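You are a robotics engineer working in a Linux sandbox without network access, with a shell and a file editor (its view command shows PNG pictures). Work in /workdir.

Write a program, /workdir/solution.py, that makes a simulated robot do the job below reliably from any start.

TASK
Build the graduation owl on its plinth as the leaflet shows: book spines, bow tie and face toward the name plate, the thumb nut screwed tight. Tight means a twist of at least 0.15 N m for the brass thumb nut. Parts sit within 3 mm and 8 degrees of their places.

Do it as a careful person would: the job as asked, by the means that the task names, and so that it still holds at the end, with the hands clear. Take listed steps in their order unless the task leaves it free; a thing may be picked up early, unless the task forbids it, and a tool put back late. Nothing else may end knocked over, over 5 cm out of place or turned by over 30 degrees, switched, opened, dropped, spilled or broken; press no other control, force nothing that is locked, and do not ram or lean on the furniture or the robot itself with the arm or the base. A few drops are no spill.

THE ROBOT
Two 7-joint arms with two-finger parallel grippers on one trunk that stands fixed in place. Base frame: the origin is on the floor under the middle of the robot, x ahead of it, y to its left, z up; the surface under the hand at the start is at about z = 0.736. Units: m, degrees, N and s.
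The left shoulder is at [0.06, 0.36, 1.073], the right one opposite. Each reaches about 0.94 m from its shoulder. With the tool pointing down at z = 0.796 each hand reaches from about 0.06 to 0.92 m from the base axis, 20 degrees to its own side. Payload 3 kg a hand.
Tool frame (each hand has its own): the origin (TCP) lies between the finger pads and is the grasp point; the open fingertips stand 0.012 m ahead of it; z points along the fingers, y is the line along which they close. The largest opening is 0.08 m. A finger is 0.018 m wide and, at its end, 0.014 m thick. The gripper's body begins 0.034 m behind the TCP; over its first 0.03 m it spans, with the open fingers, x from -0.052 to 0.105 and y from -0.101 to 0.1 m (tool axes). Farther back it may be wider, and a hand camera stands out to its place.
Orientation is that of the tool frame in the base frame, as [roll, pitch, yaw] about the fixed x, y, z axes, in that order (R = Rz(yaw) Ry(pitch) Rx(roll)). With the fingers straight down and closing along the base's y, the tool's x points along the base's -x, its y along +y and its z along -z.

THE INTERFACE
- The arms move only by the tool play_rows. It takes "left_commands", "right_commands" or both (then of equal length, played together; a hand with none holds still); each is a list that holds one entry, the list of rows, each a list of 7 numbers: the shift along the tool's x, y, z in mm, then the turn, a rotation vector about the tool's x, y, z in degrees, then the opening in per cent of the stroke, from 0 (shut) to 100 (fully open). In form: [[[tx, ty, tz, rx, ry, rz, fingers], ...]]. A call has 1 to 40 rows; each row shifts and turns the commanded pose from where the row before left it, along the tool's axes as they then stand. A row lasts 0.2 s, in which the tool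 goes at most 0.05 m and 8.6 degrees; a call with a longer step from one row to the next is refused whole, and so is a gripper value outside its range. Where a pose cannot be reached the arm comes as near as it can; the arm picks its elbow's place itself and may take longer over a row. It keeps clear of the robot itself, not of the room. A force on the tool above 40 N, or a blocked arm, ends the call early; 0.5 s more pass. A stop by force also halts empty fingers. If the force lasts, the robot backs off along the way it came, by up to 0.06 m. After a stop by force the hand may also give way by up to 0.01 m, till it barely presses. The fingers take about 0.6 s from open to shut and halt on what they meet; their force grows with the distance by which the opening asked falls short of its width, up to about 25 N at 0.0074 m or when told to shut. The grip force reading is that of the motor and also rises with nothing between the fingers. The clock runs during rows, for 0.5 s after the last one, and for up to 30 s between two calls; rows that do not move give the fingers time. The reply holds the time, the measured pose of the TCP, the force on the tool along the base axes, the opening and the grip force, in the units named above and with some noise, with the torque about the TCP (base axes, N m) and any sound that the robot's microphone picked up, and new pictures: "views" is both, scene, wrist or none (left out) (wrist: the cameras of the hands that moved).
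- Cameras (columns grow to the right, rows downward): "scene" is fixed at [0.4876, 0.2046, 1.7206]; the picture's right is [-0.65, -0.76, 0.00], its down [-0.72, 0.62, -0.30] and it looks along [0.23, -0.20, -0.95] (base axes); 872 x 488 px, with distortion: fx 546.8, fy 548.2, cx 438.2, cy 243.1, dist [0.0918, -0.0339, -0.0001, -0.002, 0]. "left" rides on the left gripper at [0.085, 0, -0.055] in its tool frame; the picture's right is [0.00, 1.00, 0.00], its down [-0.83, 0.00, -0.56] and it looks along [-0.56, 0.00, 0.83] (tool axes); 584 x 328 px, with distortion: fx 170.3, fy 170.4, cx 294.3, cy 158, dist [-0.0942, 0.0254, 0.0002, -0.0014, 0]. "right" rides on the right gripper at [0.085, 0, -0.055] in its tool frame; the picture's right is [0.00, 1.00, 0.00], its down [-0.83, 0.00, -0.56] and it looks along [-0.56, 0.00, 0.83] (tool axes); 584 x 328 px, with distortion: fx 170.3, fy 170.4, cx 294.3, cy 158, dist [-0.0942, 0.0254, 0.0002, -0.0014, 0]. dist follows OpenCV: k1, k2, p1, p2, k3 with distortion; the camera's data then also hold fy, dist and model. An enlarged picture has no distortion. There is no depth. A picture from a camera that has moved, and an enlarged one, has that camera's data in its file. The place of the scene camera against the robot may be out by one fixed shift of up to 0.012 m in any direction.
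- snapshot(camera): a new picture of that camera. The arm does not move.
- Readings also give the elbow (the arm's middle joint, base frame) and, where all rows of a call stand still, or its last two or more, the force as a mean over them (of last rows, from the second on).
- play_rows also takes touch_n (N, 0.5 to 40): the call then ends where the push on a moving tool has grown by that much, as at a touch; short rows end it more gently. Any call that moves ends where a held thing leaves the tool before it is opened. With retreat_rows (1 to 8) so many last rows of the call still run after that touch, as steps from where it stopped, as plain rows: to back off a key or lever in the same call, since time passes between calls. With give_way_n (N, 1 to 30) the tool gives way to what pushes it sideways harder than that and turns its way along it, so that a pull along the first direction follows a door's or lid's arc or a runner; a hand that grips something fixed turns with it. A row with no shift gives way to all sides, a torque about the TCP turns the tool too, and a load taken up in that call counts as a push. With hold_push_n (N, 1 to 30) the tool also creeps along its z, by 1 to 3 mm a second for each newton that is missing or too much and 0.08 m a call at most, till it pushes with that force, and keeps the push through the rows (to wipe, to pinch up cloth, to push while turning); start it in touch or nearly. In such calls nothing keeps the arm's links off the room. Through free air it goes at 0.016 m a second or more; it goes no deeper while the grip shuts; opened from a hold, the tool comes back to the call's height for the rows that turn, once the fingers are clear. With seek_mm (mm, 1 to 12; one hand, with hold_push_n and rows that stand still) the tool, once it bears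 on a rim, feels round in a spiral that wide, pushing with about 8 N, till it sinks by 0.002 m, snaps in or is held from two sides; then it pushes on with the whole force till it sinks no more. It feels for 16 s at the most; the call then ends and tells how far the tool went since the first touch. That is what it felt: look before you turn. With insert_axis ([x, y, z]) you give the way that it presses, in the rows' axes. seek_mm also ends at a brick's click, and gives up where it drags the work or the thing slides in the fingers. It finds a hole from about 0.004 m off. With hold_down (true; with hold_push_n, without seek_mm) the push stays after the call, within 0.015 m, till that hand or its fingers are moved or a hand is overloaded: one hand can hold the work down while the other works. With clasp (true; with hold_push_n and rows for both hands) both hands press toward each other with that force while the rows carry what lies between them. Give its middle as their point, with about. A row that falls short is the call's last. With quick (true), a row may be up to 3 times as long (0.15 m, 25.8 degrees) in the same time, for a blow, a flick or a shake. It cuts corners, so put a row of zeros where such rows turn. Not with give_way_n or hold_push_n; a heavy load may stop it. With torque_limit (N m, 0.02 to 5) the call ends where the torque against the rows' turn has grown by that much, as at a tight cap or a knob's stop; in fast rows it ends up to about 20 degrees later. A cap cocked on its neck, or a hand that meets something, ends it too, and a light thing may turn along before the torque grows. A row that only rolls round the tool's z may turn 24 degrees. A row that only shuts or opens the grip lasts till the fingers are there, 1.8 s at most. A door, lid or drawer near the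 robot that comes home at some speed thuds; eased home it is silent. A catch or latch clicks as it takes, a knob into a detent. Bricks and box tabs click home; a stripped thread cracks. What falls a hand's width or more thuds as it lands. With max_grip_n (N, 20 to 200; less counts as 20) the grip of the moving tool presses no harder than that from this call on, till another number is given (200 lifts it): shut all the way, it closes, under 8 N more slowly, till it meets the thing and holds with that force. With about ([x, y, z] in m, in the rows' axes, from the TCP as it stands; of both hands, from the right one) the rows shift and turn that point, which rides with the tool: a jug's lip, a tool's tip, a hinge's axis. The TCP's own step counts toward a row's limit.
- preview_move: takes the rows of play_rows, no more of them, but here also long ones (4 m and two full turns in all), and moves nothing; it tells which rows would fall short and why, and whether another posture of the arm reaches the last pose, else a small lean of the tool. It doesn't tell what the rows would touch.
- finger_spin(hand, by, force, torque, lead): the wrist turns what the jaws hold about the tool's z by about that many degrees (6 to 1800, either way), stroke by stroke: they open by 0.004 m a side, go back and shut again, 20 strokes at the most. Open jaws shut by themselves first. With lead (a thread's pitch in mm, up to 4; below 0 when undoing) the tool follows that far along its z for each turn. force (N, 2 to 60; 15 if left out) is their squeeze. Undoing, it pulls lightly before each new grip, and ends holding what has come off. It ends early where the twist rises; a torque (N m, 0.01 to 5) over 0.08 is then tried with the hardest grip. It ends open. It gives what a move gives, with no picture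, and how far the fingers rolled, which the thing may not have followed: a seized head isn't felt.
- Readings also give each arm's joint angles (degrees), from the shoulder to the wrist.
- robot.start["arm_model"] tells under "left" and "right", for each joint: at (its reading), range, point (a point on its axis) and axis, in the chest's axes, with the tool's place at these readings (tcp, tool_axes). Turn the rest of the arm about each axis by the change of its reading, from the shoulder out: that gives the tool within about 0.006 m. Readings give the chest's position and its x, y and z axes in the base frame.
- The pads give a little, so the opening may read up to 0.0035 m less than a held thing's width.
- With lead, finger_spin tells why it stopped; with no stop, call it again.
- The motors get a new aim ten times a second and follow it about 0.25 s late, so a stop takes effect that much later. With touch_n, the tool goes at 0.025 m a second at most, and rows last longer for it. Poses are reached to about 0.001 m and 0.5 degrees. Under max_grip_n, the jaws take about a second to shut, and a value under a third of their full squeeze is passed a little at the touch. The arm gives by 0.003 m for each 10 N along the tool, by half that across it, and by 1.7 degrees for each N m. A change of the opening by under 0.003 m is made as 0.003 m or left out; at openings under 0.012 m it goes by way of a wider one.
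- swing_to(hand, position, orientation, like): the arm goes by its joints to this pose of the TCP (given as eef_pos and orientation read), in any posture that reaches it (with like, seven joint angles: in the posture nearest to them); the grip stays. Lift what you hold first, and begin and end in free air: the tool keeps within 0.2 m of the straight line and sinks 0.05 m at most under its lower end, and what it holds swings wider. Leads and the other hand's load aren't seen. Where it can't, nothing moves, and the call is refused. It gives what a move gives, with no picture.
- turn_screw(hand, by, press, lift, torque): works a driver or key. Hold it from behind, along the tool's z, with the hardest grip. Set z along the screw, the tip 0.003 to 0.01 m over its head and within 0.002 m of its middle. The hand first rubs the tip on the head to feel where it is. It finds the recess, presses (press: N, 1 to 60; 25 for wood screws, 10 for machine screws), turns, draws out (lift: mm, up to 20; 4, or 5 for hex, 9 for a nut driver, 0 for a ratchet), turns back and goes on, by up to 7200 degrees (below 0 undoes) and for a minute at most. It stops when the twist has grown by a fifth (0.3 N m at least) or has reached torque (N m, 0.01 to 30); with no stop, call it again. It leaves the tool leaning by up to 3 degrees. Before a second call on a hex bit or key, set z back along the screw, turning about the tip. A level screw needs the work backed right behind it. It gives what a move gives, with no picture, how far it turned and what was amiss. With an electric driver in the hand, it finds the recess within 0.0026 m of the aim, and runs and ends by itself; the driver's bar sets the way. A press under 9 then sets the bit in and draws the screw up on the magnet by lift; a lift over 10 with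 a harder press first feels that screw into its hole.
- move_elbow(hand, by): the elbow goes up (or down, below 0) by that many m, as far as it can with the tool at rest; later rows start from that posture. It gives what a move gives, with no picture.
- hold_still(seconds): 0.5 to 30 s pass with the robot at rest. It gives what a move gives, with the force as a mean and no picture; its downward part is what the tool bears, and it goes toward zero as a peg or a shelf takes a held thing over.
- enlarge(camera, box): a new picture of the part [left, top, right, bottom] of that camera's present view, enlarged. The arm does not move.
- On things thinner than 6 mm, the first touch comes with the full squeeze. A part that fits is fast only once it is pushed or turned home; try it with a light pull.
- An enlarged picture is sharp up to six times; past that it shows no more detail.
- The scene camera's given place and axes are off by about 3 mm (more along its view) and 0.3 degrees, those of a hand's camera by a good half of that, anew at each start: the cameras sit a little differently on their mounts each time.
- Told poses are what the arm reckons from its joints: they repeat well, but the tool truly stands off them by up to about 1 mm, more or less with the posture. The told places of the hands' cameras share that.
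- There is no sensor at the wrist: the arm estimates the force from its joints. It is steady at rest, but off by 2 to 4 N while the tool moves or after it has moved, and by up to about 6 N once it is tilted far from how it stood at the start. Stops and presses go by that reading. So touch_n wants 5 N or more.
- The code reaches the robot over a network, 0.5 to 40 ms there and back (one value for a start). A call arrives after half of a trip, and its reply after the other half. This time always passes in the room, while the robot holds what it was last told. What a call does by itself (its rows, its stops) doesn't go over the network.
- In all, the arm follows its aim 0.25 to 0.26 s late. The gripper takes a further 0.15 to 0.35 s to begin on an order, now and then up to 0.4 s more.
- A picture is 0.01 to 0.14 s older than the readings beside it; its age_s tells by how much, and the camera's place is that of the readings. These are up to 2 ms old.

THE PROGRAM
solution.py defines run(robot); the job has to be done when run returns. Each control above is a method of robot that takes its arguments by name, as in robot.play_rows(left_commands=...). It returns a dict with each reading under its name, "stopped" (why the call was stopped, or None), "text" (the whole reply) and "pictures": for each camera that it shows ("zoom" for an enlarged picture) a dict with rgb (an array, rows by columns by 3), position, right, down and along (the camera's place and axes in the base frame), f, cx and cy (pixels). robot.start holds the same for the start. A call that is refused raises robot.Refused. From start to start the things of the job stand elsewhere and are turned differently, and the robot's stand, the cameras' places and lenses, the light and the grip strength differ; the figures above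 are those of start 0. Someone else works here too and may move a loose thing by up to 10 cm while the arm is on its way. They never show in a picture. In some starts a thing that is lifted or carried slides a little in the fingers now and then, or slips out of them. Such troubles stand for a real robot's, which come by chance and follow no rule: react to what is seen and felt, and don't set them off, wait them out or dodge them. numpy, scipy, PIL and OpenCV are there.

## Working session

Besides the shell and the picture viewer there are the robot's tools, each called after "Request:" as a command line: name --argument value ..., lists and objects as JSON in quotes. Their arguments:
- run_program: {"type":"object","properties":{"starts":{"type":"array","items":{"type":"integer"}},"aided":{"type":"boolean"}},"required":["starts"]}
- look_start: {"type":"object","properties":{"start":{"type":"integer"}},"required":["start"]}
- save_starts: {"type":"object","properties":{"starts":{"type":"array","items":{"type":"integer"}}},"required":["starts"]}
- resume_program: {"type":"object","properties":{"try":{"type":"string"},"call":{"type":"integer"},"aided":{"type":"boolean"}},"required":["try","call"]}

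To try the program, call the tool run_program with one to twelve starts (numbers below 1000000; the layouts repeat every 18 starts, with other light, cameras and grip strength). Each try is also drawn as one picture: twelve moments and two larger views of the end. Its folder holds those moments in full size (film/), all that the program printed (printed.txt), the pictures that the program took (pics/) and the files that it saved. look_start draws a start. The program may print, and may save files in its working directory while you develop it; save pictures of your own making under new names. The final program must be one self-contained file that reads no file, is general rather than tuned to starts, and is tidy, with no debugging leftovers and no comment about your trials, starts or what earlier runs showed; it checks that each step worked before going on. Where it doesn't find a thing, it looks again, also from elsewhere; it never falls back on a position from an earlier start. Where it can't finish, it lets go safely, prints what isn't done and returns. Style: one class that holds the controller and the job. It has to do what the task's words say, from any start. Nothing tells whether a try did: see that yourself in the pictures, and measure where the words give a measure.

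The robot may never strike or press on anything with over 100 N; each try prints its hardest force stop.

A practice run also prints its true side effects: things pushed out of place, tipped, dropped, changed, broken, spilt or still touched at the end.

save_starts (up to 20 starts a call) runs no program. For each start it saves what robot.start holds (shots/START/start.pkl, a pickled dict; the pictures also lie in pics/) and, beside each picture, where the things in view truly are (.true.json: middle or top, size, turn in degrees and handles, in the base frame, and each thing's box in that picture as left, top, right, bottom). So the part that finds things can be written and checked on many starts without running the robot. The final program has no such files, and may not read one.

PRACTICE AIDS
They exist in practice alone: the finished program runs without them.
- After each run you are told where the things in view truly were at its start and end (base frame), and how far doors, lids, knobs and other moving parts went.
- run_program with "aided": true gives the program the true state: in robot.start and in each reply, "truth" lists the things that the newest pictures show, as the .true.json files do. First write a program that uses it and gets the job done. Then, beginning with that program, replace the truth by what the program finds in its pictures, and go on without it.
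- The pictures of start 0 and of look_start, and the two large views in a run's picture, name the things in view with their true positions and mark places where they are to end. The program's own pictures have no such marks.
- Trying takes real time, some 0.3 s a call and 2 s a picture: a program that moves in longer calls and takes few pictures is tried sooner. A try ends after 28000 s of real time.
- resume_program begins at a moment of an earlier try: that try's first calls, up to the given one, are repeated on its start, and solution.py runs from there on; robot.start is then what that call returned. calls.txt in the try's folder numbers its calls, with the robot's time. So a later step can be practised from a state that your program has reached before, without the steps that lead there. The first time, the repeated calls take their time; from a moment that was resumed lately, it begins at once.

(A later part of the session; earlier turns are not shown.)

```bash
cd /workdir; cat src/a_*.py src/b_*.py
```

```text
"""Builds the graduation owl on its plinth.

Every thing is a union of painted convex solids. The hand cameras find the things by
their colours and measure them by their edges; a planner picks grips, with regrips where
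they are needed; each part is measured in the hand, set down and checked in its place.
Poses are 4 x 4 matrices in metres; shapes are written in millimetres, angles in degrees.
"""
import itertools
from collections import Counter
from contextlib import suppress
from functools import lru_cache
from types import SimpleNamespace as Record

import cv2
import numpy as np
from numpy.linalg import inv, norm
from scipy import ndimage
from scipy.spatial import ConvexHull
from scipy.spatial.transform import Rotation

MM = 1e-3
X, Y, Z = np.eye(3)
HANDS = ("left", "right")
POST, SLOT = 197, 17  # height of the post; a wing's slot from the body's middle
TAB, BRIDGE = -15.5, 43.6  # a wing's tab from its plate; height of the underside of its bridge

# Hue and its spread, least and most saturation, least and most brightness (the table's is 1).
COLOURS = {
    "red": (1, 9, 0.28, 1, 0.1, 9), "green": (136, 18, 0.16, 0.8, 0.1, 9),
    "blue": (213, 8, 0.28, 0.9, 0.1, 9), "pages": (40, 14, 0.12, 0.33, 0.15, 9),
    "indigo": (233, 10, 0.21, 0.6, 0.08, 9), "belly": (229, 14, 0.1, 0.24, 0.4, 9),
    "orange": (31, 7, 0.5, 0.9, 0.2, 9), "eye": (27, 16, 0.1, 0.5, 0.05, 9),
    "tan": (26, 6, 0.24, 0.55, 0.2, 9), "white": (40, 999, 0, 0.13, 0.6, 9),
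    "black": (0, 999, 0, 0.22, 0.14, 0.7), "brass": (40, 8, 0.5, 1, 0.08, 9),
    "yellow": (43, 10, 0.48, 1, 0.2, 9), "brown": (20, 8, 0.17, 0.58, 0.12, 0.95),
    "plate": (41, 7, 0.35, 0.9, 0.12, 9), "wood": (31, 6, 0.28, 0.66, 0.3, 9),
    "pad": (0, 999, 0, 0.3, 0, 0.45), "steel": (0, 999, 0, 0.15, 0.45, 9),
    "table": (0, 999, 0, 0.1, 0.5, 9), "hole": (0, 1, 9, 9, 9, 9), "any": (0, 1, 9, 9, 9, 9),
}
PAINT = {name: number for number, name in enumerate(COLOURS)}
PALETTE = np.array(list(COLOURS.values()), np.float32)
GLARE = PALETTE * np.float32([1, 1.4, 0.5, 1, 0.5, 1.6])  # the same, allowing for sheen and shade close up
GLARE[PAINT["black"], 4:] = 0, 9  # black may be pitch dark, or shine as brightly as the table


# ---------------------------------------------------------------- poses

def shift(x=0.0, y=0.0, z=0.0):
    pose = np.eye(4)
    pose[:3, 3] = x, y, z
    return pose


def at(x=0.0, y=0.0, z=0.0):
    """A shift in millimetres."""
    return shift(x * MM, y * MM, z * MM)


def turn(axis, degrees=1.0):
    pose = np.eye(4)
    pose[:3, :3] = cv2.Rodrigues(np.radians(degrees) * np.asarray(axis, float))[0]
    return pose


def rotvec(pose):
    return Rotation.from_matrix(pose[..., :3, :3]).as_rotvec(degrees=True)


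def gap(a, b):
    """Distance and angle between two poses."""
    cosine = ((a[..., :3, :3] * b[..., :3, :3]).sum((-1, -2)) - 1) / 2
    return (norm(a[..., :3, 3] - b[..., :3, 3], axis=-1),
            np.degrees(np.arccos(np.clip(cosine, -1, 1))))


def near(a, b, distance, degrees):
    way, angle = gap(a, b)
    return (way < distance) & (angle < degrees)


def blend(a, b, share):
    pose = a @ turn(rotvec(inv(a) @ b), share)
    pose[:3, 3] += share * (b[:3, 3] - a[:3, 3])
    return pose


def placed(pose, points):
    return points @ np.swapaxes(pose[..., :3, :3], -1, -2) + pose[..., None, :3, 3]


def unit(vectors):
    return vectors / np.sqrt(dot(vectors, vectors) + 1e-24)[..., None]


def dot(a, b):
    return np.einsum("...i,...i", a, b)


def cross(a, b, ahead=np.array([1, 2, 0])):
    return (a * b.take(ahead, -1) - a.take(ahead, -1) * b).take(ahead, -1)


def level(pose):
    """The nearest upright pose."""
    return shift(*pose[:3, 3]) @ turn(Z, np.degrees(np.arctan2(pose[1, 0], pose[0, 0])))


# ---------------------------------------------------------------- shapes

def box(x, y, z):
    """Corners of a box; each side is a half width or a (low, high) pair."""
    return np.array(list(itertools.product(*[s if np.ndim(s) else (-s, s) for s in (x, y, z)])), float)


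def lathe(profile, sides=24):
    """Points of a solid of revolution about z, from (radius, height) pairs."""
    angles = np.arange(sides) * 2 * np.pi / sides
    return np.array([(r * np.cos(a), r * np.sin(a), z) for r, z in profile for a in angles])


def solid(paint, points, pitch=1.5):
    """A convex solid: its planes, points all over its skin and, every pitch (0: none), a point on
    its edges with the edge's direction and the normals of the faces that meet there."""
    points = np.asarray(points, float) * MM
    hull = ConvexHull(points)
    faces, rim = hull.equations, []
    for face, (corners, neighbours) in enumerate(zip(hull.simplices, hull.neighbors)):
        for k, other in enumerate(neighbours):
            if pitch and other > face and faces[face, :3] @ faces[other, :3] < 0.9999:
                a, b = points[np.delete(corners, k)]
                count = int(round(norm(b - a) / (pitch * MM)))
                rim += [(a + (b - a) * (i + 0.5) / count, unit(b - a), faces[face, :3], faces[other, :3])
                        for i in range(count)]
    skin, spacing = [], np.clip(np.ptp(points, axis=0).max() / 25, 2.5 * MM, 7 * MM)
    for corners in points[hull.simplices]:
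        count = int(norm(corners - np.roll(corners, 1, 0), axis=1).max() / spacing) + 1
        i, j = np.tril_indices(count + 1)
        skin.append(np.c_[count - i, i - j, j] @ corners / count)
    planes = faces[np.unique(faces.round(5) + 0.0, axis=0, return_index=True)[1]]
    return Record(paint=PAINT[paint], corners=points[hull.vertices], planes=planes,
                  rim=np.reshape(rim, (-1, 4, 3)), skin=np.vstack(skin), volume=hull.volume)


def shape(*solids):
    corners = np.vstack([s.corners for s in solids])
    middle = (corners.min(0) + corners.max(0)) / 2
    return Record(solids=solids, corners=corners[ConvexHull(corners).vertices], middle=middle,
                  radius=norm(corners - middle, axis=1).max(),
                  planes=np.vstack([s.planes for s in solids]).astype(np.float32),
                  ends=np.cumsum([0] + [len(s.planes) for s in solids]),
                  rim=np.vstack([s.rim for s in solids]), skin=np.vstack([s.skin for s in solids]))


def bore(height):
    """The square hole for the post, drawn as a plug."""
    return solid("hole", box(5.33, 5.33, (-0.05, height + 0.05)), 0.7)


def book_shape(paint, x, y):
    return shape(solid(paint, box(x, y, (14, 16))), solid(paint, box(x, y, (0, 2)), 4),
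                 solid(paint, box(x, (-y, 2.7 - y), (2, 14))),
                 solid("pages", box(x - 1.5, (2.7 - y, y - 1.5), (2, 14)), 0), bore(16))


def body_shape():
    profile = [(20.5, 0), (24.9, 7), (26.8, 16), (27.5, 26), (26.3, 40), (23.1, 52)]
    radii, heights = np.transpose(profile)
    x, z = (lathe([(1, 0), (0.7, 0), (0.35, 0)], 16)[:, :2] * (18.8, 21.6) + (0, 26)).T
    belly = np.c_[x, -np.sqrt((np.interp(z, heights, radii) + 0.7) ** 2 - x ** 2), z]
    return shape(solid("indigo", lathe(profile, 32), 2), solid("belly", belly, 4), bore(52),
                 *[solid("orange", box(4.5, (-27, -18), (0, 5)) + 8.5 * side * X, 0) for side in (1, -1)],
                 *[solid("hole", box(1.8, 5.3, (50, 52.05)) + SLOT * side * X, 0.7) for side in (1, -1)])


def head_shape():
    profile = [(19, 0), (25.2, 6), (27.4, 14), (27.5, 24), (26, 33), (20.1, 40)]
    eye = lathe([(11.5, -21), (11.5, -28.3)], 16)[:, [0, 2, 1]] + 22 * Z
    return shape(solid("indigo", lathe(profile, 32), 2), bore(40),
                 *[solid("eye", placed(turn(Z, 24 * side), eye), 3) for side in (1, -1)],
                 solid("orange", [(-4, -26, 15), (4, -26, 15), (0, -26, 8), (0, -34, 12)], 0))


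def wing_shape():
    half = np.array([(2.1, 0.2), (11.9, 10.4), (17.9, 29.4), (13.5, 44.6), (10.5, 46.5)])
    outline = np.vstack([half, half * (-1, 1)])
    bevel = (outline - (0, 23)) * (0.953, 0.964) + (0, 23)
    plate = [(side * x, y, z) for side in (1, -1) for x, edge in ((2.6, outline), (3.4, bevel)) for y, z in edge]
    tab = np.vstack([box(1.5, 5, (32.6, BRIDGE)), box(0.9, 4.4, (29.5, 29.5))]) + TAB * X
    return shape(solid("tan", plate, 1), solid("tan", box((TAB - 1.5, -3.4), 5, (BRIDGE, 46.3)), 0.7),
                 solid("tan", tab, 0.7))


def collar_shape():
    loop = np.vstack([box((2.9, 2.9), (-27.5, -23.7), (3.9, 8.1)), box((14, 14), (-27.5, -23.7), (0, 12))])
    return shape(solid("red", box(2.9, (-28.4, -13.3), (3.4, 8.6))), bore(12),
                 solid("white", lathe([(13.6, 0), (13.6, 12)], 32)),
                 *[solid("red", loop * (side, 1, 1)) for side in (1, -1)])


def board_shape():
    return shape(solid("black", box(27.9, 27.9, (12, 16))), solid("black", lathe([(18.5, 0), (18.5, 12)]), 3),
                 bore(16))


def tassel_shape():
    return shape(solid("brass", lathe([(10.4, 0), (10.4, 6)]), 1),
                 solid("any", lathe([(3.5, -0.05), (3.5, 6.05)], 16), 1),
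                 solid("yellow", lathe([(2, 10), (2, 43)], 12)[:, [2, 1, 0]] + 3 * Z),
                 solid("yellow", lathe([(3, -5), (5.1, 3), (1.5, 5.5)], 12) + 46.5 * X, 3),
                 solid("yellow", lathe([(5.1, -26), (5.5, -9), (3, -5)], 12) + 46.5 * X, 3))


def nut_shape():
    return shape(solid("brass", lathe([(12.45, 0), (12.45, 10.9), (8.95, 14.9)]), 1),
                 solid("hole", lathe([(3.1, -0.05), (3.1, 10)], 16), 0.7))


def plinth_shape():
    return shape(solid("brown", box(54.7, 42.1, (0, 14)), 3), solid("plate", box(30, (-43, -42), (1.5, 12)), 0),
                 solid("any", box(5, 5, (14, 176)), 3),
                 solid("any", np.vstack([box(5, 5, (176, 176)), box(2.8, 2.8, (180, 180))]), 1),
                 solid("brass", lathe([(2.95, 180), (2.95, 195.6), (2, POST)], 16), 0.7))


def stand_shape():
    towers = [np.array((SLOT * side, -30, 0)) for side in (1, -1)]
    return shape(solid("wood", box(37.3, 64.6, (0, 8.5)), 3), solid("wood", box(22.5, (-41.8, -18.2), (8.5, 40)), 3),
                 solid("wood", lathe([(8.9, 8.5), (8.9, 46)], 16) + (-20, 35, 0), 3),
                 *[solid("wood", box(5.95, 9.4, (40, 58)) + tower, 1) for tower in towers],
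                 *[solid("any", box(2.9, 6.3, (57, 58.05)) + tower, 1) for tower in towers])


def leaflet_shape():
    return shape(solid("any", np.vstack([box(210, (0, 2), (0, 0)), box(210, (143, 145), (262, 262))]), 0))


@lru_cache(None)
def hand_shape(opening):
    """The gripper with its camera in the tool's axes, for an opening in millimetres."""
    y = opening / 2
    pad = box(9.5, (y, y + 14.5), (-6.5, 12))
    finger = np.vstack([box(10.5, (y + 8, y + 16), (-6, -6)), box(10.5, (y + 12, y + 26), (-34, -22))])
    pieces = [piece * (1, side, 1) for piece in (pad, finger) for side in (1, -1)] + [
        np.vstack([box(18, 102, (-34, -34)), box(29, 106, (-111, -100))]), box((-52, -28), 17, (-82, -46)),
        [(x, s, -z) for x, z in ((75, 63), (96, 51.5), (111, 70), (91, 83)) for s in (-14, 14)],
        np.vstack([box((25, 25), 6, (-104, -91)), box((80, 80), 6, (-82, -71))]),
        lathe([(46, -111), (58, -165), (56, -265)], 12), box(22, (-95, -40), (-150, -112))]
    return shape(*[solid("any", piece, 0) for piece in pieces])


@lru_cache(None)
def fingers_shape(opening):
    """As much of the gripper as its own camera sees."""
    return shape(*hand_shape(opening).solids[:5])


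def pad_shape(opening):
    """The faces of the two fingertips that the hand's camera sees, by which it is calibrated."""
    y = opening / 2
    form = shape(*[solid(paint, box((0, 9.8), (y + a, y + b), (-6.4, 9.1)) * (1, side, 1), 0.5)
                   for side in (1, -1) for paint, a, b in (("pad", 0, 9.3), ("steel", 9.3, 14.2))])
    x, across, z = form.rim[:, 0].T / MM
    form.rim = form.rim[(x > 9.7) & (abs(across) > y + 2) & (z > -5)]
    return form


def matter(form):
    """The solids of a shape that are no holes, the largest first."""
    return sorted((piece for piece in form.solids if piece.paint < PAINT["hole"]), key=lambda piece: -piece.volume)


def centre_of(form):
    return np.average([piece.corners.mean(0) for piece in matter(form)], 0, [piece.volume for piece in matter(form)])


def toppled(form, ups):
    """Which way is up, in a shape's axes, once it has fallen over from each of some attitudes."""
    corners = form.corners - centre_of(form)
    for _ in range(200):
        foot = corners[(ups @ corners.T).argmin(1)]
        ups = unit(ups + 0.03 * unit(foot - ups * dot(foot, ups)[:, None]))
    return ups


def resting_poses(form, symmetric):
    """The different ways in which a shape can lie on a table at height zero, the upright one first."""
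    centre, faces = centre_of(form), ConvexHull(form.corners).equations
    height = -(faces @ np.r_[centre, 1])
    feet = centre + faces[:, :3] * height[:, None]
    stable = (feet @ faces[:, :3].T + faces[:, 3]).max(1) < 1e-6
    downs = [-Z]
    for down in faces[stable][np.argsort(height[stable]), :3]:
        if max(np.dot(downs, down)) < 0.9 and not (symmetric and min(abs(np.dot(downs, Z) - down[2])) < 0.01):
            downs.append(down)
    poses = [turn(unit(cross(down, -Z) + 1e-6 * Y), np.degrees(np.arccos(-down[2]))) for down in downs]
    return [shift(z=-placed(pose, form.corners)[:, 2].min()) @ pose for pose in poses]


def cast(things, origin, rays):
    """Casts rays at (shape, pose) pairs: how far each gets, in its own length, and the paint
    (-1: nothing) and the normal that it meets."""
    reach = np.full(len(rays), np.inf)
    paint, normal = np.full(len(rays), -1), np.zeros((len(rays), 3))
    for form, pose in things:
        start, ways = (origin - pose[:3, 3]) @ pose[:3, :3], rays @ pose[:3, :3]
        along = unit(ways) @ (form.middle - start)
        close = np.flatnonzero(norm(form.middle - start) ** 2 - along ** 2 < form.radius ** 2)
        if not len(close):
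            continue
        slope = form.planes[:, :3] @ ways[close].T.astype(np.float32) + np.float32(1e-12)
        meet = -(form.planes @ np.r_[start, 1]).astype(np.float32)[:, None] / slope
        enter, leave = np.where(slope < 0, meet, 0), np.where(slope < 0, np.inf, meet)
        for piece, a, b in zip(form.solids, form.ends, form.ends[1:]):
            first = enter[a:b].max(0)
            hit = np.flatnonzero((first > 0) & (first < leave[a:b].min(0)) & (first < reach[close]))
            reach[close[hit]], paint[close[hit]] = first[hit], piece.paint
            normal[close[hit]] = piece.planes[enter[a:b, hit].argmax(0), :3] @ pose[:3, :3].T
    return reach, paint, normal


SHAPES = {
    "leaflet": leaflet_shape(), "plinth": plinth_shape(), "stand": stand_shape(),
    "red book": book_shape("red", 42, 27.9), "green book": book_shape("green", 38, 26.9),
    "blue book": book_shape("blue", 34, 25.9), "body": body_shape(), "head": head_shape(),
    "mortarboard": board_shape(), "tassel": tassel_shape(), "nut": nut_shape(),
    "collar": collar_shape(), "wing": wing_shape(),
}
SHAPES["second wing"] = SHAPES["wing"]
FIXTURES = ("leaflet", "plinth", "stand")
LOOK_ALIKE = {"plinth": 180, "red book": 180, "green book": 180, "blue book": 180, "body": 180, "head": 90}
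REVERSIBLE = ("red book", "green book", "blue book", "collar")  # the same either way up
SYMMETRY = {"mortarboard": 90, "nut": 15}
RESTS = {name: [np.eye(4)] if name in FIXTURES else resting_poses(form, name in SYMMETRY)
         for name, form in SHAPES.items()}
PEG = at(-20, 35, 46)  # the tassel's place on the stand

CELL = 2.5 * MM
GRID = np.dstack(np.mgrid[0.35:1.15:CELL, -0.65:0.8:CELL])
LOOSE = 6, 6, 6, 15, 15, 15  # mm and degrees by which a rough guess at a fallen part may be off
FAINT, FOUND, SURE = 0.55, 0.75, 1.05  # grades of a fit


# ---------------------------------------------------------------- pictures

def lens(picture, rays):
    """Pixels of a camera's whole, distorted picture for rays in the camera's axes."""
    x, y = rays[..., 0] / rays[..., 2], rays[..., 1] / rays[..., 2]
    k1, k2, p1, p2, k3 = picture.get("dist", np.zeros(5))
    r2 = x * x + y * y
    radial = 1 + r2 * (k1 + r2 * (k2 + r2 * k3))
    x, y = (x * radial + 2 * p1 * x * y + p2 * (r2 + 2 * x * x),
            y * radial + 2 * p2 * x * y + p1 * (r2 + 2 * y * y))
    return np.stack([picture["f"] * x + picture["cx"], picture.get("fy", picture["f"]) * y + picture["cy"]], -1)


def sample(image, pixels):
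    """Values of an image at an array of pixel positions; zero outside of it."""
    grid = pixels.reshape(-1, pixels.shape[-2], 2).astype(np.float32)
    return cv2.remap(image, grid, None, cv2.INTER_LINEAR).reshape(pixels.shape[:-1] + image.shape[2:])


def unclipped(rgb):
    """Gives back some of their red to warm colours that are overexposed."""
    red, green, blue = np.moveaxis(np.float32(rgb), -1, 0)
    clipped = (red > max(215, 0.93 * np.percentile(red, 99.9))) & (green > 1.07 * blue)
    return np.dstack([np.maximum(red, clipped * (green + 0.85 * (green - blue))), green, blue])


def panorama(whole, tiles=()):
    """A camera's whole picture without distortion, sharpened by enlarged tiles of it."""
    f = 360 if tiles else 170
    size, centre = (int(3.9 * f), int(1.75 * f)), np.array([1.95, 0.98]) * f
    v, u = np.mgrid[:size[1], :size[0]].astype(np.float32)
    rays = np.stack([u - centre[0], v - centre[1], np.full_like(u, f)], -1).astype(np.float32)
    plain = unclipped(sample(whole["rgb"], lens(whole, rays)))
    total, weight = plain * 1e-3, np.full(u.shape, 1e-3, np.float32)
    for tile in tiles:
        scale = f / tile["f"]
        warp = np.c_[np.eye(2) * scale, centre - scale * np.array([tile["cx"], tile["cy"]])]
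        rgb = cv2.warpAffine(unclipped(tile["rgb"]), warp, size, borderMode=cv2.BORDER_REPLICATE)
        share = cv2.warpAffine(np.outer(*map(np.bartlett, tile["rgb"].shape[:2])).astype(np.float32), warp, size)
        fair = (share[::4, ::4] > 0) & (rgb[::4, ::4].max(-1) < 245)
        if fair.any():
            gain = np.median((plain[::4, ::4][fair] + 1) / (rgb[::4, ::4][fair] + np.float32(1)), axis=0)
            total += rgb * (share[..., None] * gain)
            weight += share
    return dict(whole, rgb=total / weight[..., None], f=f, cx=centre[0], cy=centre[1])


def make_view(picture, offset=0.0, screens=(), tint=None, palette=PALETTE):
    """A picture without distortion, scaled so that the grey of the table is 1. offset corrects the
    camera's place, screens are (shape, pose) pairs in front of it, tint is its usual colour cast."""
    rgb = np.asarray(picture["rgb"], np.float32)
    some = cv2.blur(rgb, (3, 3))[::4, ::4].reshape(-1, 3) + 1
    chroma = np.log(some[:, ::2] / some[:, 1:2])
    usable = (some.min(1) > 45) & (some.max(1) < 250)
    windows = (0.25, 0.15, 0.1, 0.06, 0.06) if tint is None else (0.08, 0.06)
    tint, grey = np.array([-0.03, 0.03]) if tint is None else tint, 190
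    for window in windows:
        plain = usable & (norm(chroma - tint, axis=1) < window)
        if plain.mean() > 0.03:
            tint, grey = np.median(chroma[plain], axis=0), np.median(some[plain, 1])
    white = np.float32(grey * np.exp([tint[0], 0, tint[1]]))
    return Record(rgb=rgb / white, tint=tint, position=np.add(picture["position"], offset), f=picture["f"],
                  axes=np.array([picture[k] for k in ("right", "down", "along")]),
                  centre=np.array([picture["cx"], picture["cy"]]), size=np.array(rgb.shape[1::-1]),
                  screens=list(screens), palette=palette, maps={})


def project(view, points):
    local = (points - view.position) @ view.axes.T
    return local[..., :2] / np.maximum(local[..., 2:], 1e-3) * view.f + view.centre


def rays_at(view, pixels):
    return np.c_[(pixels - view.centre) / view.f, np.ones(len(pixels))] @ view.axes


def within(view, pixels, margin=1):
    return ((pixels > margin) & (pixels < view.size - 1 - margin)).all(-1)
```

```bash
cd /workdir; cat src/c_*.py src/d_*.py
```

```text
def likeness(rgb, limits):
    """How well colours agree with a paint's limits, from 0 to 1."""
    middle, spread, pale, rich, dark, bright = np.moveaxis(limits, -1, 0)
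    veil = np.float32(0.1) * (dark == 0)[..., None]  # in the pitch dark, colour is only grain
    hue, saturation, value = np.moveaxis(cv2.cvtColor(rgb + veil, cv2.COLOR_RGB2HSV), -1, 0)
    slack = np.minimum.reduce([1.2 - abs((hue - middle + 180) % 360 - 180) / spread,
                               (saturation - pale) / (0.01 + 0.25 * pale) + (pale == 0),
                               (rich - saturation) / (0.03 + 0.12 * rich) + (rich == 1),
                               (value - dark) / (0.03 + 0.2 * dark), (bright - value) / (0.2 * bright)])
    return np.clip(0.5 + slack, 0, 1)


def painted(view, paint, pixels):
    """The likeness of a paint at some pixels of a view."""
    if paint not in view.maps:
        like, light = likeness(view.rgb, view.palette[paint]), view.rgb[..., 1]
        if paint == PAINT["brass"]:  # a glint or a sheen counts neither for nor against
            like = np.maximum(like, 0.5 * (light > 1.25))
        if paint == PAINT["black"]:
            like = np.minimum(like, 1 - 0.5 * (light > 0.7))
        view.maps[paint] = np.uint8(255 * like)
    return sample(view.maps[paint], pixels) / np.float32(255)


def unscreened(view, pixels):
    """1 for pixels at which a view shows the room, 0 where it shows nothing or the robot's own hand."""
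    if "open" not in view.maps:
        mask = (view.rgb.max(-1) > 0).astype(np.uint8)
        for form, pose in view.screens:
            for piece in form.solids:
                outline = np.clip(project(view, placed(pose, piece.corners)), -1e4, 1e4)
                cv2.fillConvexPoly(mask, cv2.convexHull(outline.astype(np.int32)), 0)
        view.maps["open"] = cv2.erode(mask, np.ones((5, 5)))
    return np.float32(sample(view.maps["open"], pixels))


# ---------------------------------------------------------------- finding and measuring

def colour_score(form, pose, view, moves=np.zeros((1, 3)), others=(), cells=26):
    """Compares a shape's paints with a view, at each of some small moves. Gives the area that
    agrees less the area that does not, for each move, and the area in sight."""
    middle = placed(pose, form.middle[None])
    depth = (middle[0] - view.position) @ view.axes[2]
    if depth < 0.03:
        return np.zeros(len(moves)), 0.0
    outline = np.clip(project(view, placed(pose, form.corners)), -0.2 * view.size, 1.2 * view.size)
    cell = max(np.sqrt(np.prod(np.ptp(outline, axis=0))) / cells, 0.7)
    low, high = outline.min(0) - 2.5 * cell, outline.max(0) + 3 * cell
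    pixels = np.stack(np.meshgrid(*[np.arange(a, b, cell) for a, b in zip(low, high)]), -1)
    rays = rays_at(view, pixels.reshape(-1, 2))
    reach, paint, _ = cast([(form, pose)], view.position, rays)
    clear = cast(others, view.position, rays)[0] >= reach
    paint, clear = paint.reshape(pixels.shape[:2]), clear.reshape(pixels.shape[:2])
    around = ndimage.binary_dilation(paint >= 0, iterations=3) & ~ndimage.binary_dilation(paint >= 0)
    slides = (project(view, middle + moves) - project(view, middle))[:, None]
    main, score, area = form.solids[0].paint, np.zeros(len(moves)), 0.0
    for colour in np.unique(paint):
        chosen = clear & (around if colour < 0 else paint == colour)
        if colour == PAINT["any"] or not chosen.any():
            continue
        spots = pixels[chosen] + slides
        seen = unscreened(view, spots)
        if colour < 0:
            score -= (seen * np.maximum(2 * painted(view, main, spots) - 1, 0)).sum(1) * (paint >= 0).sum() / around.sum()
            continue
        seen *= 0.3 if colour == PAINT["white"] else 1  # the table passes for white as well
        area += seen.sum(1).mean()
        if colour == PAINT["hole"]:
            score += 2 * (seen * (1 - 2 * painted(view, main, spots))).sum(1)
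        else:
            score += (seen * (2 * painted(view, colour, spots) - 1)).sum(1)
    size = (cell / view.f) ** 2 * depth ** 3 / norm(middle[0] - view.position)
    return score * size, area * size


def agreement(form, pose, views, others=(), cells=26):
    """colour_score summed over views."""
    pairs = [colour_score(form, pose, view, others=others, cells=cells) for view in views]
    return sum(score[0] for score, _ in pairs), sum(area for _, area in pairs) + 1e-9


def sweep(form, poses, views, span, others=(), aloft=False, cells=18):
    """Slides each pose over the table, and if aloft up and down, to where the colours agree best; best first."""
    steps = np.linspace(-span, span, 5 if aloft else 11)
    moves = np.array(list(itertools.product(steps, steps, steps if aloft else [0])))
    found, areas = [], []
    for pose in poses:
        pairs = [colour_score(form, pose, view, moves, others, cells) for view in views]
        score = sum(s for s, _ in pairs)
        areas.append(sum(a for _, a in pairs))
        found.append((score.max(), shift(*moves[score.argmax()]) @ pose))
    return sorted(((s / (np.mean(areas) + 1e-9), p) for s, p in found), key=lambda pair: -pair[0])


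def visible_edges(form, pose, view, others, most=350):
    """Points on those edges of a shape that a view should show, their normals in the picture
    and the paints on their two sides."""
    points = placed(pose, form.rim[:, 0])
    along, first, second = (form.rim[:, k] @ pose[:3, :3].T for k in (1, 2, 3))
    rays = unit(points - view.position)
    a, b = dot(first, rays), dot(second, rays)
    shown = (a * b < 0) | ((dot(first, second) < 0.8) & (np.maximum(a, b) < -0.05))
    keep = np.flatnonzero(shown & within(view, project(view, points), 4))
    keep = keep[::len(keep) // most + 1]
    points, along = points[keep], along[keep]
    pixels = project(view, points)
    across = unit(project(view, points + along * MM) - pixels)[:, ::-1] * (1, -1)
    depth = (points - view.position) @ view.axes[2]
    aside = across * (view.f * MM / depth)[:, None]
    rays = rays_at(view, np.vstack([pixels - 0.25 * aside, pixels + 0.25 * aside, pixels]))
    reach, paint, normal = (np.split(v, 3) for v in cast([(form, pose)], view.position, rays))
    rays = rays_at(view, np.vstack([pixels - 1.2 * aside, pixels + 1.2 * aside]))
    front, behind = (np.split(v, 2) for v in cast([*others, *view.screens], view.position, rays)[:2])
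    step = abs(np.minimum(reach[0], 9) - np.minimum(reach[1], 9)) > 2.5 * MM
    keep = ((reach[2] > depth - 0.4 * MM) & (np.minimum(*front) > depth - 4 * MM)
            & ((paint[0] != paint[1]) | (dot(normal[0], normal[1]) < 0.9) | step))
    wooden = (np.array(paint[:2]) < 0) & (np.array(behind) == PAINT["wood"])  # much like a wing in colour
    return points[keep], across[keep], *np.where(wooden, behind, paint[:2])[:, keep]


def edge_marks(form, pose, view, others, reach):
    """Looks across each visible edge for steps in the picture. Gives, a row for each point:
    how the point moves with the pose, where the steps lie (both in pixels), how well each
    step suits the edge, the pixels to a metre and the error to expect in pixels."""
    points, across, before, after = visible_edges(form, pose, view, others)
    if len(points) < 6:
        return None
    local = (points - view.position) @ view.axes.T
    scale, pixels = view.f / local[:, 2], project(view, points)
    half = int(min(reach * np.median(scale), 60)) + 7
    line = pixels[:, None] + np.arange(-half, half + 1)[:, None] * across[:, None]
    sideways = across[:, None, ::-1] * (1, -1)
    rgb = sum(sample(view.rgb, line + k * sideways) for k in (-1.5, 0, 1.5)) / 3
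    smooth = ndimage.gaussian_filter1d(rgb, 1.0, axis=1)
    slope = ndimage.gaussian_filter1d(rgb, 1.0, axis=1, order=1)
    steep, contrast = norm(slope, axis=-1), norm(slope / (smooth + 0.15), axis=-1)
    known = [((p >= 0) & (p < PAINT["hole"]))[:, None] for p in (before, after)]
    first, second = (likeness(rgb, view.palette[paint, None]) for paint in (before, after))
    suits = ((0.25 + 0.75 * np.where(known[0], first, 1 - second)[:, :-6])
             * (0.25 + 0.75 * np.where(known[1], second, 1 - first)[:, 6:]))
    darkening = slope[:, 3:-3].sum(-1) < 0
    for paint, like, darker in ((before, first[:, :-6], ~darkening), (after, second[:, 6:], darkening)):
        suits = np.maximum(suits, (paint == PAINT["black"])[:, None] * like * darker)
    left, mid, right = steep[:, 2:-4], steep[:, 3:-3], steep[:, 4:-2]
    crisp = contrast[:, 3:-3] ** 2 / (contrast[:, 3:-3] ** 2 + 0.05 ** 2)
    worth = suits * crisp * (mid > left) * (mid >= right) * within(view, line[:, 3:-3], 3)
    where = np.arange(3 - half, half - 2) + np.clip((right - left) / (4 * mid - 2 * left - 2 * right + 1e-9), -1, 1)
    best = np.argsort(-worth, axis=1)[:, :4]
    push = scale[:, None] * np.c_[across, -dot(across, local[:, :2]) / local[:, 2]] @ view.axes
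    lever = cross(points - placed(pose, form.middle[None]), push)
    noise = np.sqrt(0.8 ** 2 + (0.002 * view.f) ** 2 + (0.2 * MM * scale) ** 2)
    return np.c_[push, lever], np.take_along_axis(where, best, 1), np.take_along_axis(worth, best, 1), scale, noise


def fit(form, pose, views, slack, others=(), reach=4 * MM, frame=np.eye(4)):
    """Moves a shape till its edges lie on those of the views. slack is how far it is expected to
    be off: along (mm) and about (degrees) the frame's axes. Gives the pose and the share of
    the edges that were found."""
    start, share, axes = pose, 0.0, np.kron(np.eye(2), frame[:3, :3])
    stiffness = axes / np.r_[np.multiply(slack[:3], MM), np.radians(slack[3:])] ** 2 @ axes.T
    for reach in (reach, max(reach / 2.5, 1.2 * MM), 0.8 * MM):
        marks = [m for m in (edge_marks(form, pose, view, others, reach) for view in views) if m]
        if not marks:
            return pose, 0.0
        rates, where, worth, scale, noise = (np.concatenate(column) for column in zip(*marks))
        middle = placed(pose, form.middle[None])[0]
        off = np.r_[middle - placed(start, form.middle[None])[0], np.radians(rotvec(pose @ inv(start)))]
        step = np.zeros(6)
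        for width in np.geomspace(0.6 * reach, 0.1 * MM, 10):
            blur = np.hypot(noise, width * scale)
            odds = worth * np.exp(-0.5 * ((where - (rates @ step)[:, None]) / blur[:, None]) ** 2)
            total = odds.sum(1) + 1e-9
            weight = total / (total + 0.3) / (blur * noise) * min(1, 40 * len(marks) / len(scale))
            step = np.linalg.solve(rates.T * weight @ rates + stiffness,
                                   rates.T @ (weight * dot(odds, where) / total) - stiffness @ off)
        pose = shift(*(middle + step[:3])) @ turn(np.degrees(step[3:])) @ shift(*-middle) @ pose
        share = odds.max(1).mean()
    return pose, share


def flipped(name, pose):
    """A part upside down in the same place, facing the same way."""
    return pose @ shift(z=2 * SHAPES[name].middle[2]) @ turn(Y, 180)


def settle(name, pose, table):
    """The resting pose that a measured pose is close to, else that pose itself."""
    form = SHAPES[name]
    if name in REVERSIBLE and pose[2, 2] < -0.3:
        pose = flipped(name, pose)
    up = max((pose[:3, :3] @ rest[2, :3] for rest in RESTS[name]), key=lambda axis: axis[2])
    middle = placed(pose, form.middle[None])[0]
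    flat = shift(*middle) @ turn(cross(up, Z), np.degrees(1)) @ shift(*-middle) @ pose
    over = placed(flat, form.corners)[:, 2].min() - table
    return shift(z=-over) @ flat if up[2] > 0.997 and abs(over) < 3 * MM else pose


def grade(form, pose, views, others, slack, reach=4 * MM, frame=np.eye(4)):
    """Fits a pose and rates it by its edges and its colours: about 1 to 1.7 for the real thing."""
    pose, share = fit(form, pose, views, slack, others, reach, frame)
    score, area = agreement(form, pose, views, others)
    return 1.5 * share + 0.6 * score / area, pose


def best_of(fits):
    """The best of some (grade, pose) pairs."""
    return max(fits, key=lambda pair: pair[0], default=(-1, None))


def locate(name, guesses, views, others, span, form=None):
    """The best fit of a thing among rough guesses that may be off by span, and its grade."""
    form, tried, starts = form or SHAPES[name], [], []
    slack = (8, 8, 3, 12, 12, 20) if "wing" in name else (8, 8, 2, 1, 1, 20)
    ranked = sweep(form, guesses, views, span, others)
    for score, pose in ranked:
        if len(tried) < 6 and score > max(ranked[0][0] - 0.3, -0.3) and not any(near(pose, p, 1, 20) for p in starts):
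            starts.append(pose)
            tried.append(grade(form, pose, views, others, slack, max(5 * MM, form.radius / 16)))
    quality, pose = best_of(tried + [(-1, guesses[0])])
    if quality > 0.5 and name in LOOK_ALIKE:
        return grade(form, facing(name, form, pose, views, others)[0], views, others, slack)
    return quality, pose


def facing(name, form, pose, views, others):
    """Of the turns in which a thing looks much alike, the one that the views favour, and the
    area in square millimetres by which they do."""
    poses = [pose @ turn(Z, angle) for angle in range(0, 360, LOOK_ALIKE[name])]
    scores = [agreement(form, p, views, others, 70)[0] for p in poses]
    return poses[int(np.argmax(scores))], np.diff(sorted(scores))[-1] / MM ** 2


def tumble(name, point, views, others, count):
    """The best fit of a part round a point, and its grade, if it may lie any way up, and on or against other
    things. Its resting attitudes and so many more are tried, and the best are varied by less and less."""
    form, dice = SHAPES[name], np.random.default_rng(0)
    centre = shift(*centre_of(form))
    poses = [turn(axis) for axis in Rotation.from_quat(dice.normal(size=(count, 4))).as_rotvec(degrees=True)]
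    poses = [shift(*point - (pose @ centre)[:3, 3]) @ pose for pose in poses + turned_about(name, 0, 0, RESTS[name])]
    for span, keep in ((12, 12), (6, 8), (3, 6), (2, 6)):
        best = []
        for _, pose in sweep(form, poses, views, span * MM, others, aloft=True):
            best += [pose] * (len(best) < keep and not any(near(pose, other, 1, 20) for other in best))
        poses = best + [pose @ centre @ turn(axis) @ inv(centre) for pose in best for axis in dice.normal(0, span + 2, (10, 3))]
    return unmask(name, best_of(grade(form, pose, views, others, LOOSE) for pose in best)[1], views, others)


def unmask(name, pose, views, others):
    """The best fit, and its grade, among a pose of a fallen part and the turns and flips that look much like it."""
    return best_of(grade(SHAPES[name], twin @ turn(Z, yaw), views, others, LOOSE) for twin in (pose, flipped(name, pose))
                   for yaw in range(0, 360, 90 if name in LOOK_ALIKE else 360))


def tassel_swing(pose, views, others, span):
    """By how many degrees the tassel has turned from a pose, if it may have shifted by span millimetres too."""
    moves = lathe([(0, 0), (span / 2, 0), (span, 0)], 12) * MM
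    return max(range(-180, 180, 4), key=lambda yaw: -abs(yaw) / 3 + sum(
        colour_score(SHAPES["tassel"], pose @ turn(Z, yaw), view, moves, others, 50)[0] for view in views).max() / MM ** 2)


def ground_map(views, paint, height, stride=1):
    """For each view and each cell of the table, the likeness of a paint at that height, and
    whether the view shows the cell."""
    points = np.dstack([GRID[::stride, ::stride], np.full(GRID[::stride, ::stride].shape[:2], height)])
    pixels = [project(view, points) for view in views]
    return (np.array([painted(view, paint, p) for view, p in zip(views, pixels)]),
            np.array([unscreened(view, p) for view, p in zip(views, pixels)]))


def consensus(views, paint, height, stride=1):
    like, seen = ground_map(views, paint, height, stride)
    return ((like * seen).sum(0) / np.maximum(seen.sum(0), min(2, len(views)))) ** 3


def table_height(views):
    """The height at which the views agree on the books, made exact by their edges."""
    books = [name for name in SHAPES if "book" in name]
    heights = np.arange(0.66, 0.84, 0.004)
    overlap = [sum(consensus(views, SHAPES[name].solids[0].paint, z, 2).sum() for name in books) for z in heights]
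    rough, found = map_table(views, heights[np.argmax(overlap)] - 14 * MM), []
    for name in books:
        quality, pose = search(name, SHAPES[name], views, rough, {}, RESTS[name][:1])
        if quality > 0.5:
            quality, pose = grade(SHAPES[name], pose, views, (), (8, 8, 15, 0.2, 0.2, 5), 6 * MM)
            found += [pose[2, 3]] * bool(quality > FOUND)
    return float(np.median(found)) if found else None


def map_table(views, height):
    """The table's height and maps of it: what some view shows in its grey, what is bare table,
    what is bulky or lies off the table, and what is covered but has table before and beside it."""
    like, seen = ground_map(views, PAINT["table"], height)
    clear = (like * seen).max(0)
    bulky = cv2.morphologyEx(np.uint8(clear < 0.5), cv2.MORPH_OPEN, np.ones((44, 44)))
    bulky = ndimage.binary_fill_holes(cv2.morphologyEx(bulky, cv2.MORPH_CLOSE, np.ones((44, 44))))
    patches = ndimage.label(widen(np.uint8(clear < 0.5), 12 * MM) == 0)[0]
    bare = widen(np.uint8(patches == 1 + np.bincount(patches.ravel(), minlength=2)[1:].argmax()), 12 * MM)
    covered = np.maximum.accumulate(bare, 0) & np.maximum.accumulate(bare[:, ::-1], 1)[:, ::-1] & ~bare
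    return Record(z=height, clear=clear, bare=bare > 0, bulky=widen(np.uint8(bulky), 8 * MM) > 0,
                  covered=covered > 0)


def peaks(merit):
    """The cells at which a map has its peaks, the highest first."""
    cells = np.argwhere((merit == ndimage.maximum_filter(merit, 15)) & (merit > 0.02))
    return sorted(cells, key=lambda cell: -merit[tuple(cell)])


def search(name, form, views, table, known, rests):
    """Looks for a thing all over the table, away from the known things."""
    seed = form.solids[0]
    centre = seed.corners.mean(0)
    radius = norm((seed.corners - centre)[:, :2], axis=1).max() / CELL
    like = consensus(views, seed.paint, table.z + np.median([placed(r, centre[None])[0, 2] for r in rests]))
    like[table.bulky] = 0
    if form is not SHAPES[name]:  # the plinth, hidden under its parts
        like = 1 - table.clear
    others = [(SHAPES[other], pose) for other, pose in known.items()]
    like[widen(relief(others, below=table.z + 20 * MM), 10 * MM) > 0] = 0
    y, x = np.ogrid[-40:41, -40:41]
    ring = (abs(np.hypot(x, y) - radius - 4) < 2).astype(np.float32)
    merit = (ndimage.gaussian_filter(like, 0.4 * radius) - cv2.filter2D(like, -1, ring / ring.sum())) \
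        * cv2.filter2D(table.clear, -1, ring / ring.sum()) ** 2
    best = (-1, None)
    for i, j in peaks(merit)[:4]:
        closest = best_views(views, np.r_[GRID[i, j], table.z + 15 * MM])
        quality, pose = locate(name, turned_about(name, GRID[i, j], table.z, rests), closest, others, 11 * MM, form)
        middle = placed(pose, form.middle[None])
        if quality > best[0] and all(norm(placed(p, f.middle[None]) - middle) > 15 * MM for f, p in others):
            best = quality, pose
        if best[0] > SURE:
            break
    return best


def hunt(name, views, table, others):
    """Looks for a fallen part at all heights, on and between other things too."""
    seed, heights = SHAPES[name].solids[0], table.z + np.arange(8, 70, 12) * MM
    radius = np.ptp(seed.corners, axis=0).max() / 2 / CELL * np.array([0, 1, 1])
    like = np.array([consensus(views, seed.paint, height) for height in heights])
    merit = ndimage.gaussian_filter(like, 0.4 * radius) - ndimage.gaussian_filter(like, 1.5 * radius)
    printed = relief([(form, pose) for form, pose in others if form is SHAPES["leaflet"]]) > 0
    merit *= (table.bare | table.covered) & ~table.bulky & ~printed
    points = [np.r_[GRID[i, j], heights[k]] for k, i, j in peaks(merit)]
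    for form, pose in others:
        for middle in [placed(pose, piece.corners).mean(0) for piece in form.solids if piece.paint == seed.paint]:
            points = [point for point in points if norm(point - middle) > 20 * MM]
    return best_of(tumble(name, point, best_views(views, point), others, 100) for point in points[:3])


def best_views(views, point, count=3):
    """The nearest views that show a point."""
    showing = [view for view in views if unscreened(view, project(view, point + box(1, 1, 1) * 15 * MM)).mean() > 0.7]
    return sorted(showing, key=lambda view: norm(view.position - point))[:count] or views[:1]


def turned_about(name, place, table, rests):
    """Poses of a thing in all its turns, with its main piece over a place on the table."""
    centre = SHAPES[name].solids[0].corners.mean(0)
    poses = [turn(Z, yaw) @ rest for rest in rests
             for yaw in range(0, SYMMETRY.get(name, 360) if abs(rest[2, 2]) > 0.99 else 360, 15)]
    return [shift(*(place - placed(pose, centre[None])[0, :2]), table) @ pose for pose in poses]


def find_leaflet(views, table):
    """The leaflet at the back of the table, by the bright line along its foot, and the share of that line that shows."""
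    pixels = [project(view, np.dstack([GRID, np.full(GRID.shape[:2], table.z + 4 * MM)])) for view in views]
    seen = np.array([unscreened(view, p) for view, p in zip(views, pixels)])
    light = (seen * [sample(view.rgb, p).min(-1) for view, p in zip(views, pixels)]).sum(0) / (seen.sum(0) + 1e-3)
    step = np.clip((np.roll(light, -2, 0) - np.roll(light, 2, 0)) / 0.12, 0, 1)
    step *= np.roll(table.bare, 5, 0) & (GRID[..., 0] > GRID[..., 0].mean())
    found = []
    for yaw in range(-110, -69):
        along, across, _ = np.moveaxis(np.dstack(np.mgrid[-40:41, -100:101, :1][..., 0]) @ turn(Z, yaw)[:3, :3], -1, 0)
        foot = np.clip(1 - abs(across), 0, 1) * np.where(abs(along) * CELL < 0.21, 1, -1) * CELL / 0.42
        match = cv2.filter2D(step, -1, foot, borderType=cv2.BORDER_CONSTANT)
        place = GRID[np.unravel_index(match.argmax(), match.shape)]
        found.append((match.max(), shift(*place, table.z) @ turn(Z, yaw)))
    return best_of(found)


def widen(heights, margin):
    size = 2 * int(round(margin / CELL)) + 1
    return cv2.dilate(heights, cv2.getStructuringElement(cv2.MORPH_ELLIPSE, (size, size)))


def relief(things, below=np.inf):
    """The height of (shape, pose) pairs over each cell of the table's grid; 0 where there is none."""
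    heights = np.zeros(GRID.shape[:2], np.float32)
    pieces = [placed(pose, piece.corners) for form, pose in things for piece in form.solids]
    for corners in sorted(pieces, key=lambda c: c[:, 2].max()):
        if corners[:, 2].min() < below:
            cells = np.round((corners[:, 1::-1] - GRID[0, 0, ::-1]) / CELL * 16).astype(np.int32)
            cv2.fillConvexPoly(heights, cv2.convexHull(cells), float(corners[:, 2].max()), shift=4)
    return heights
```

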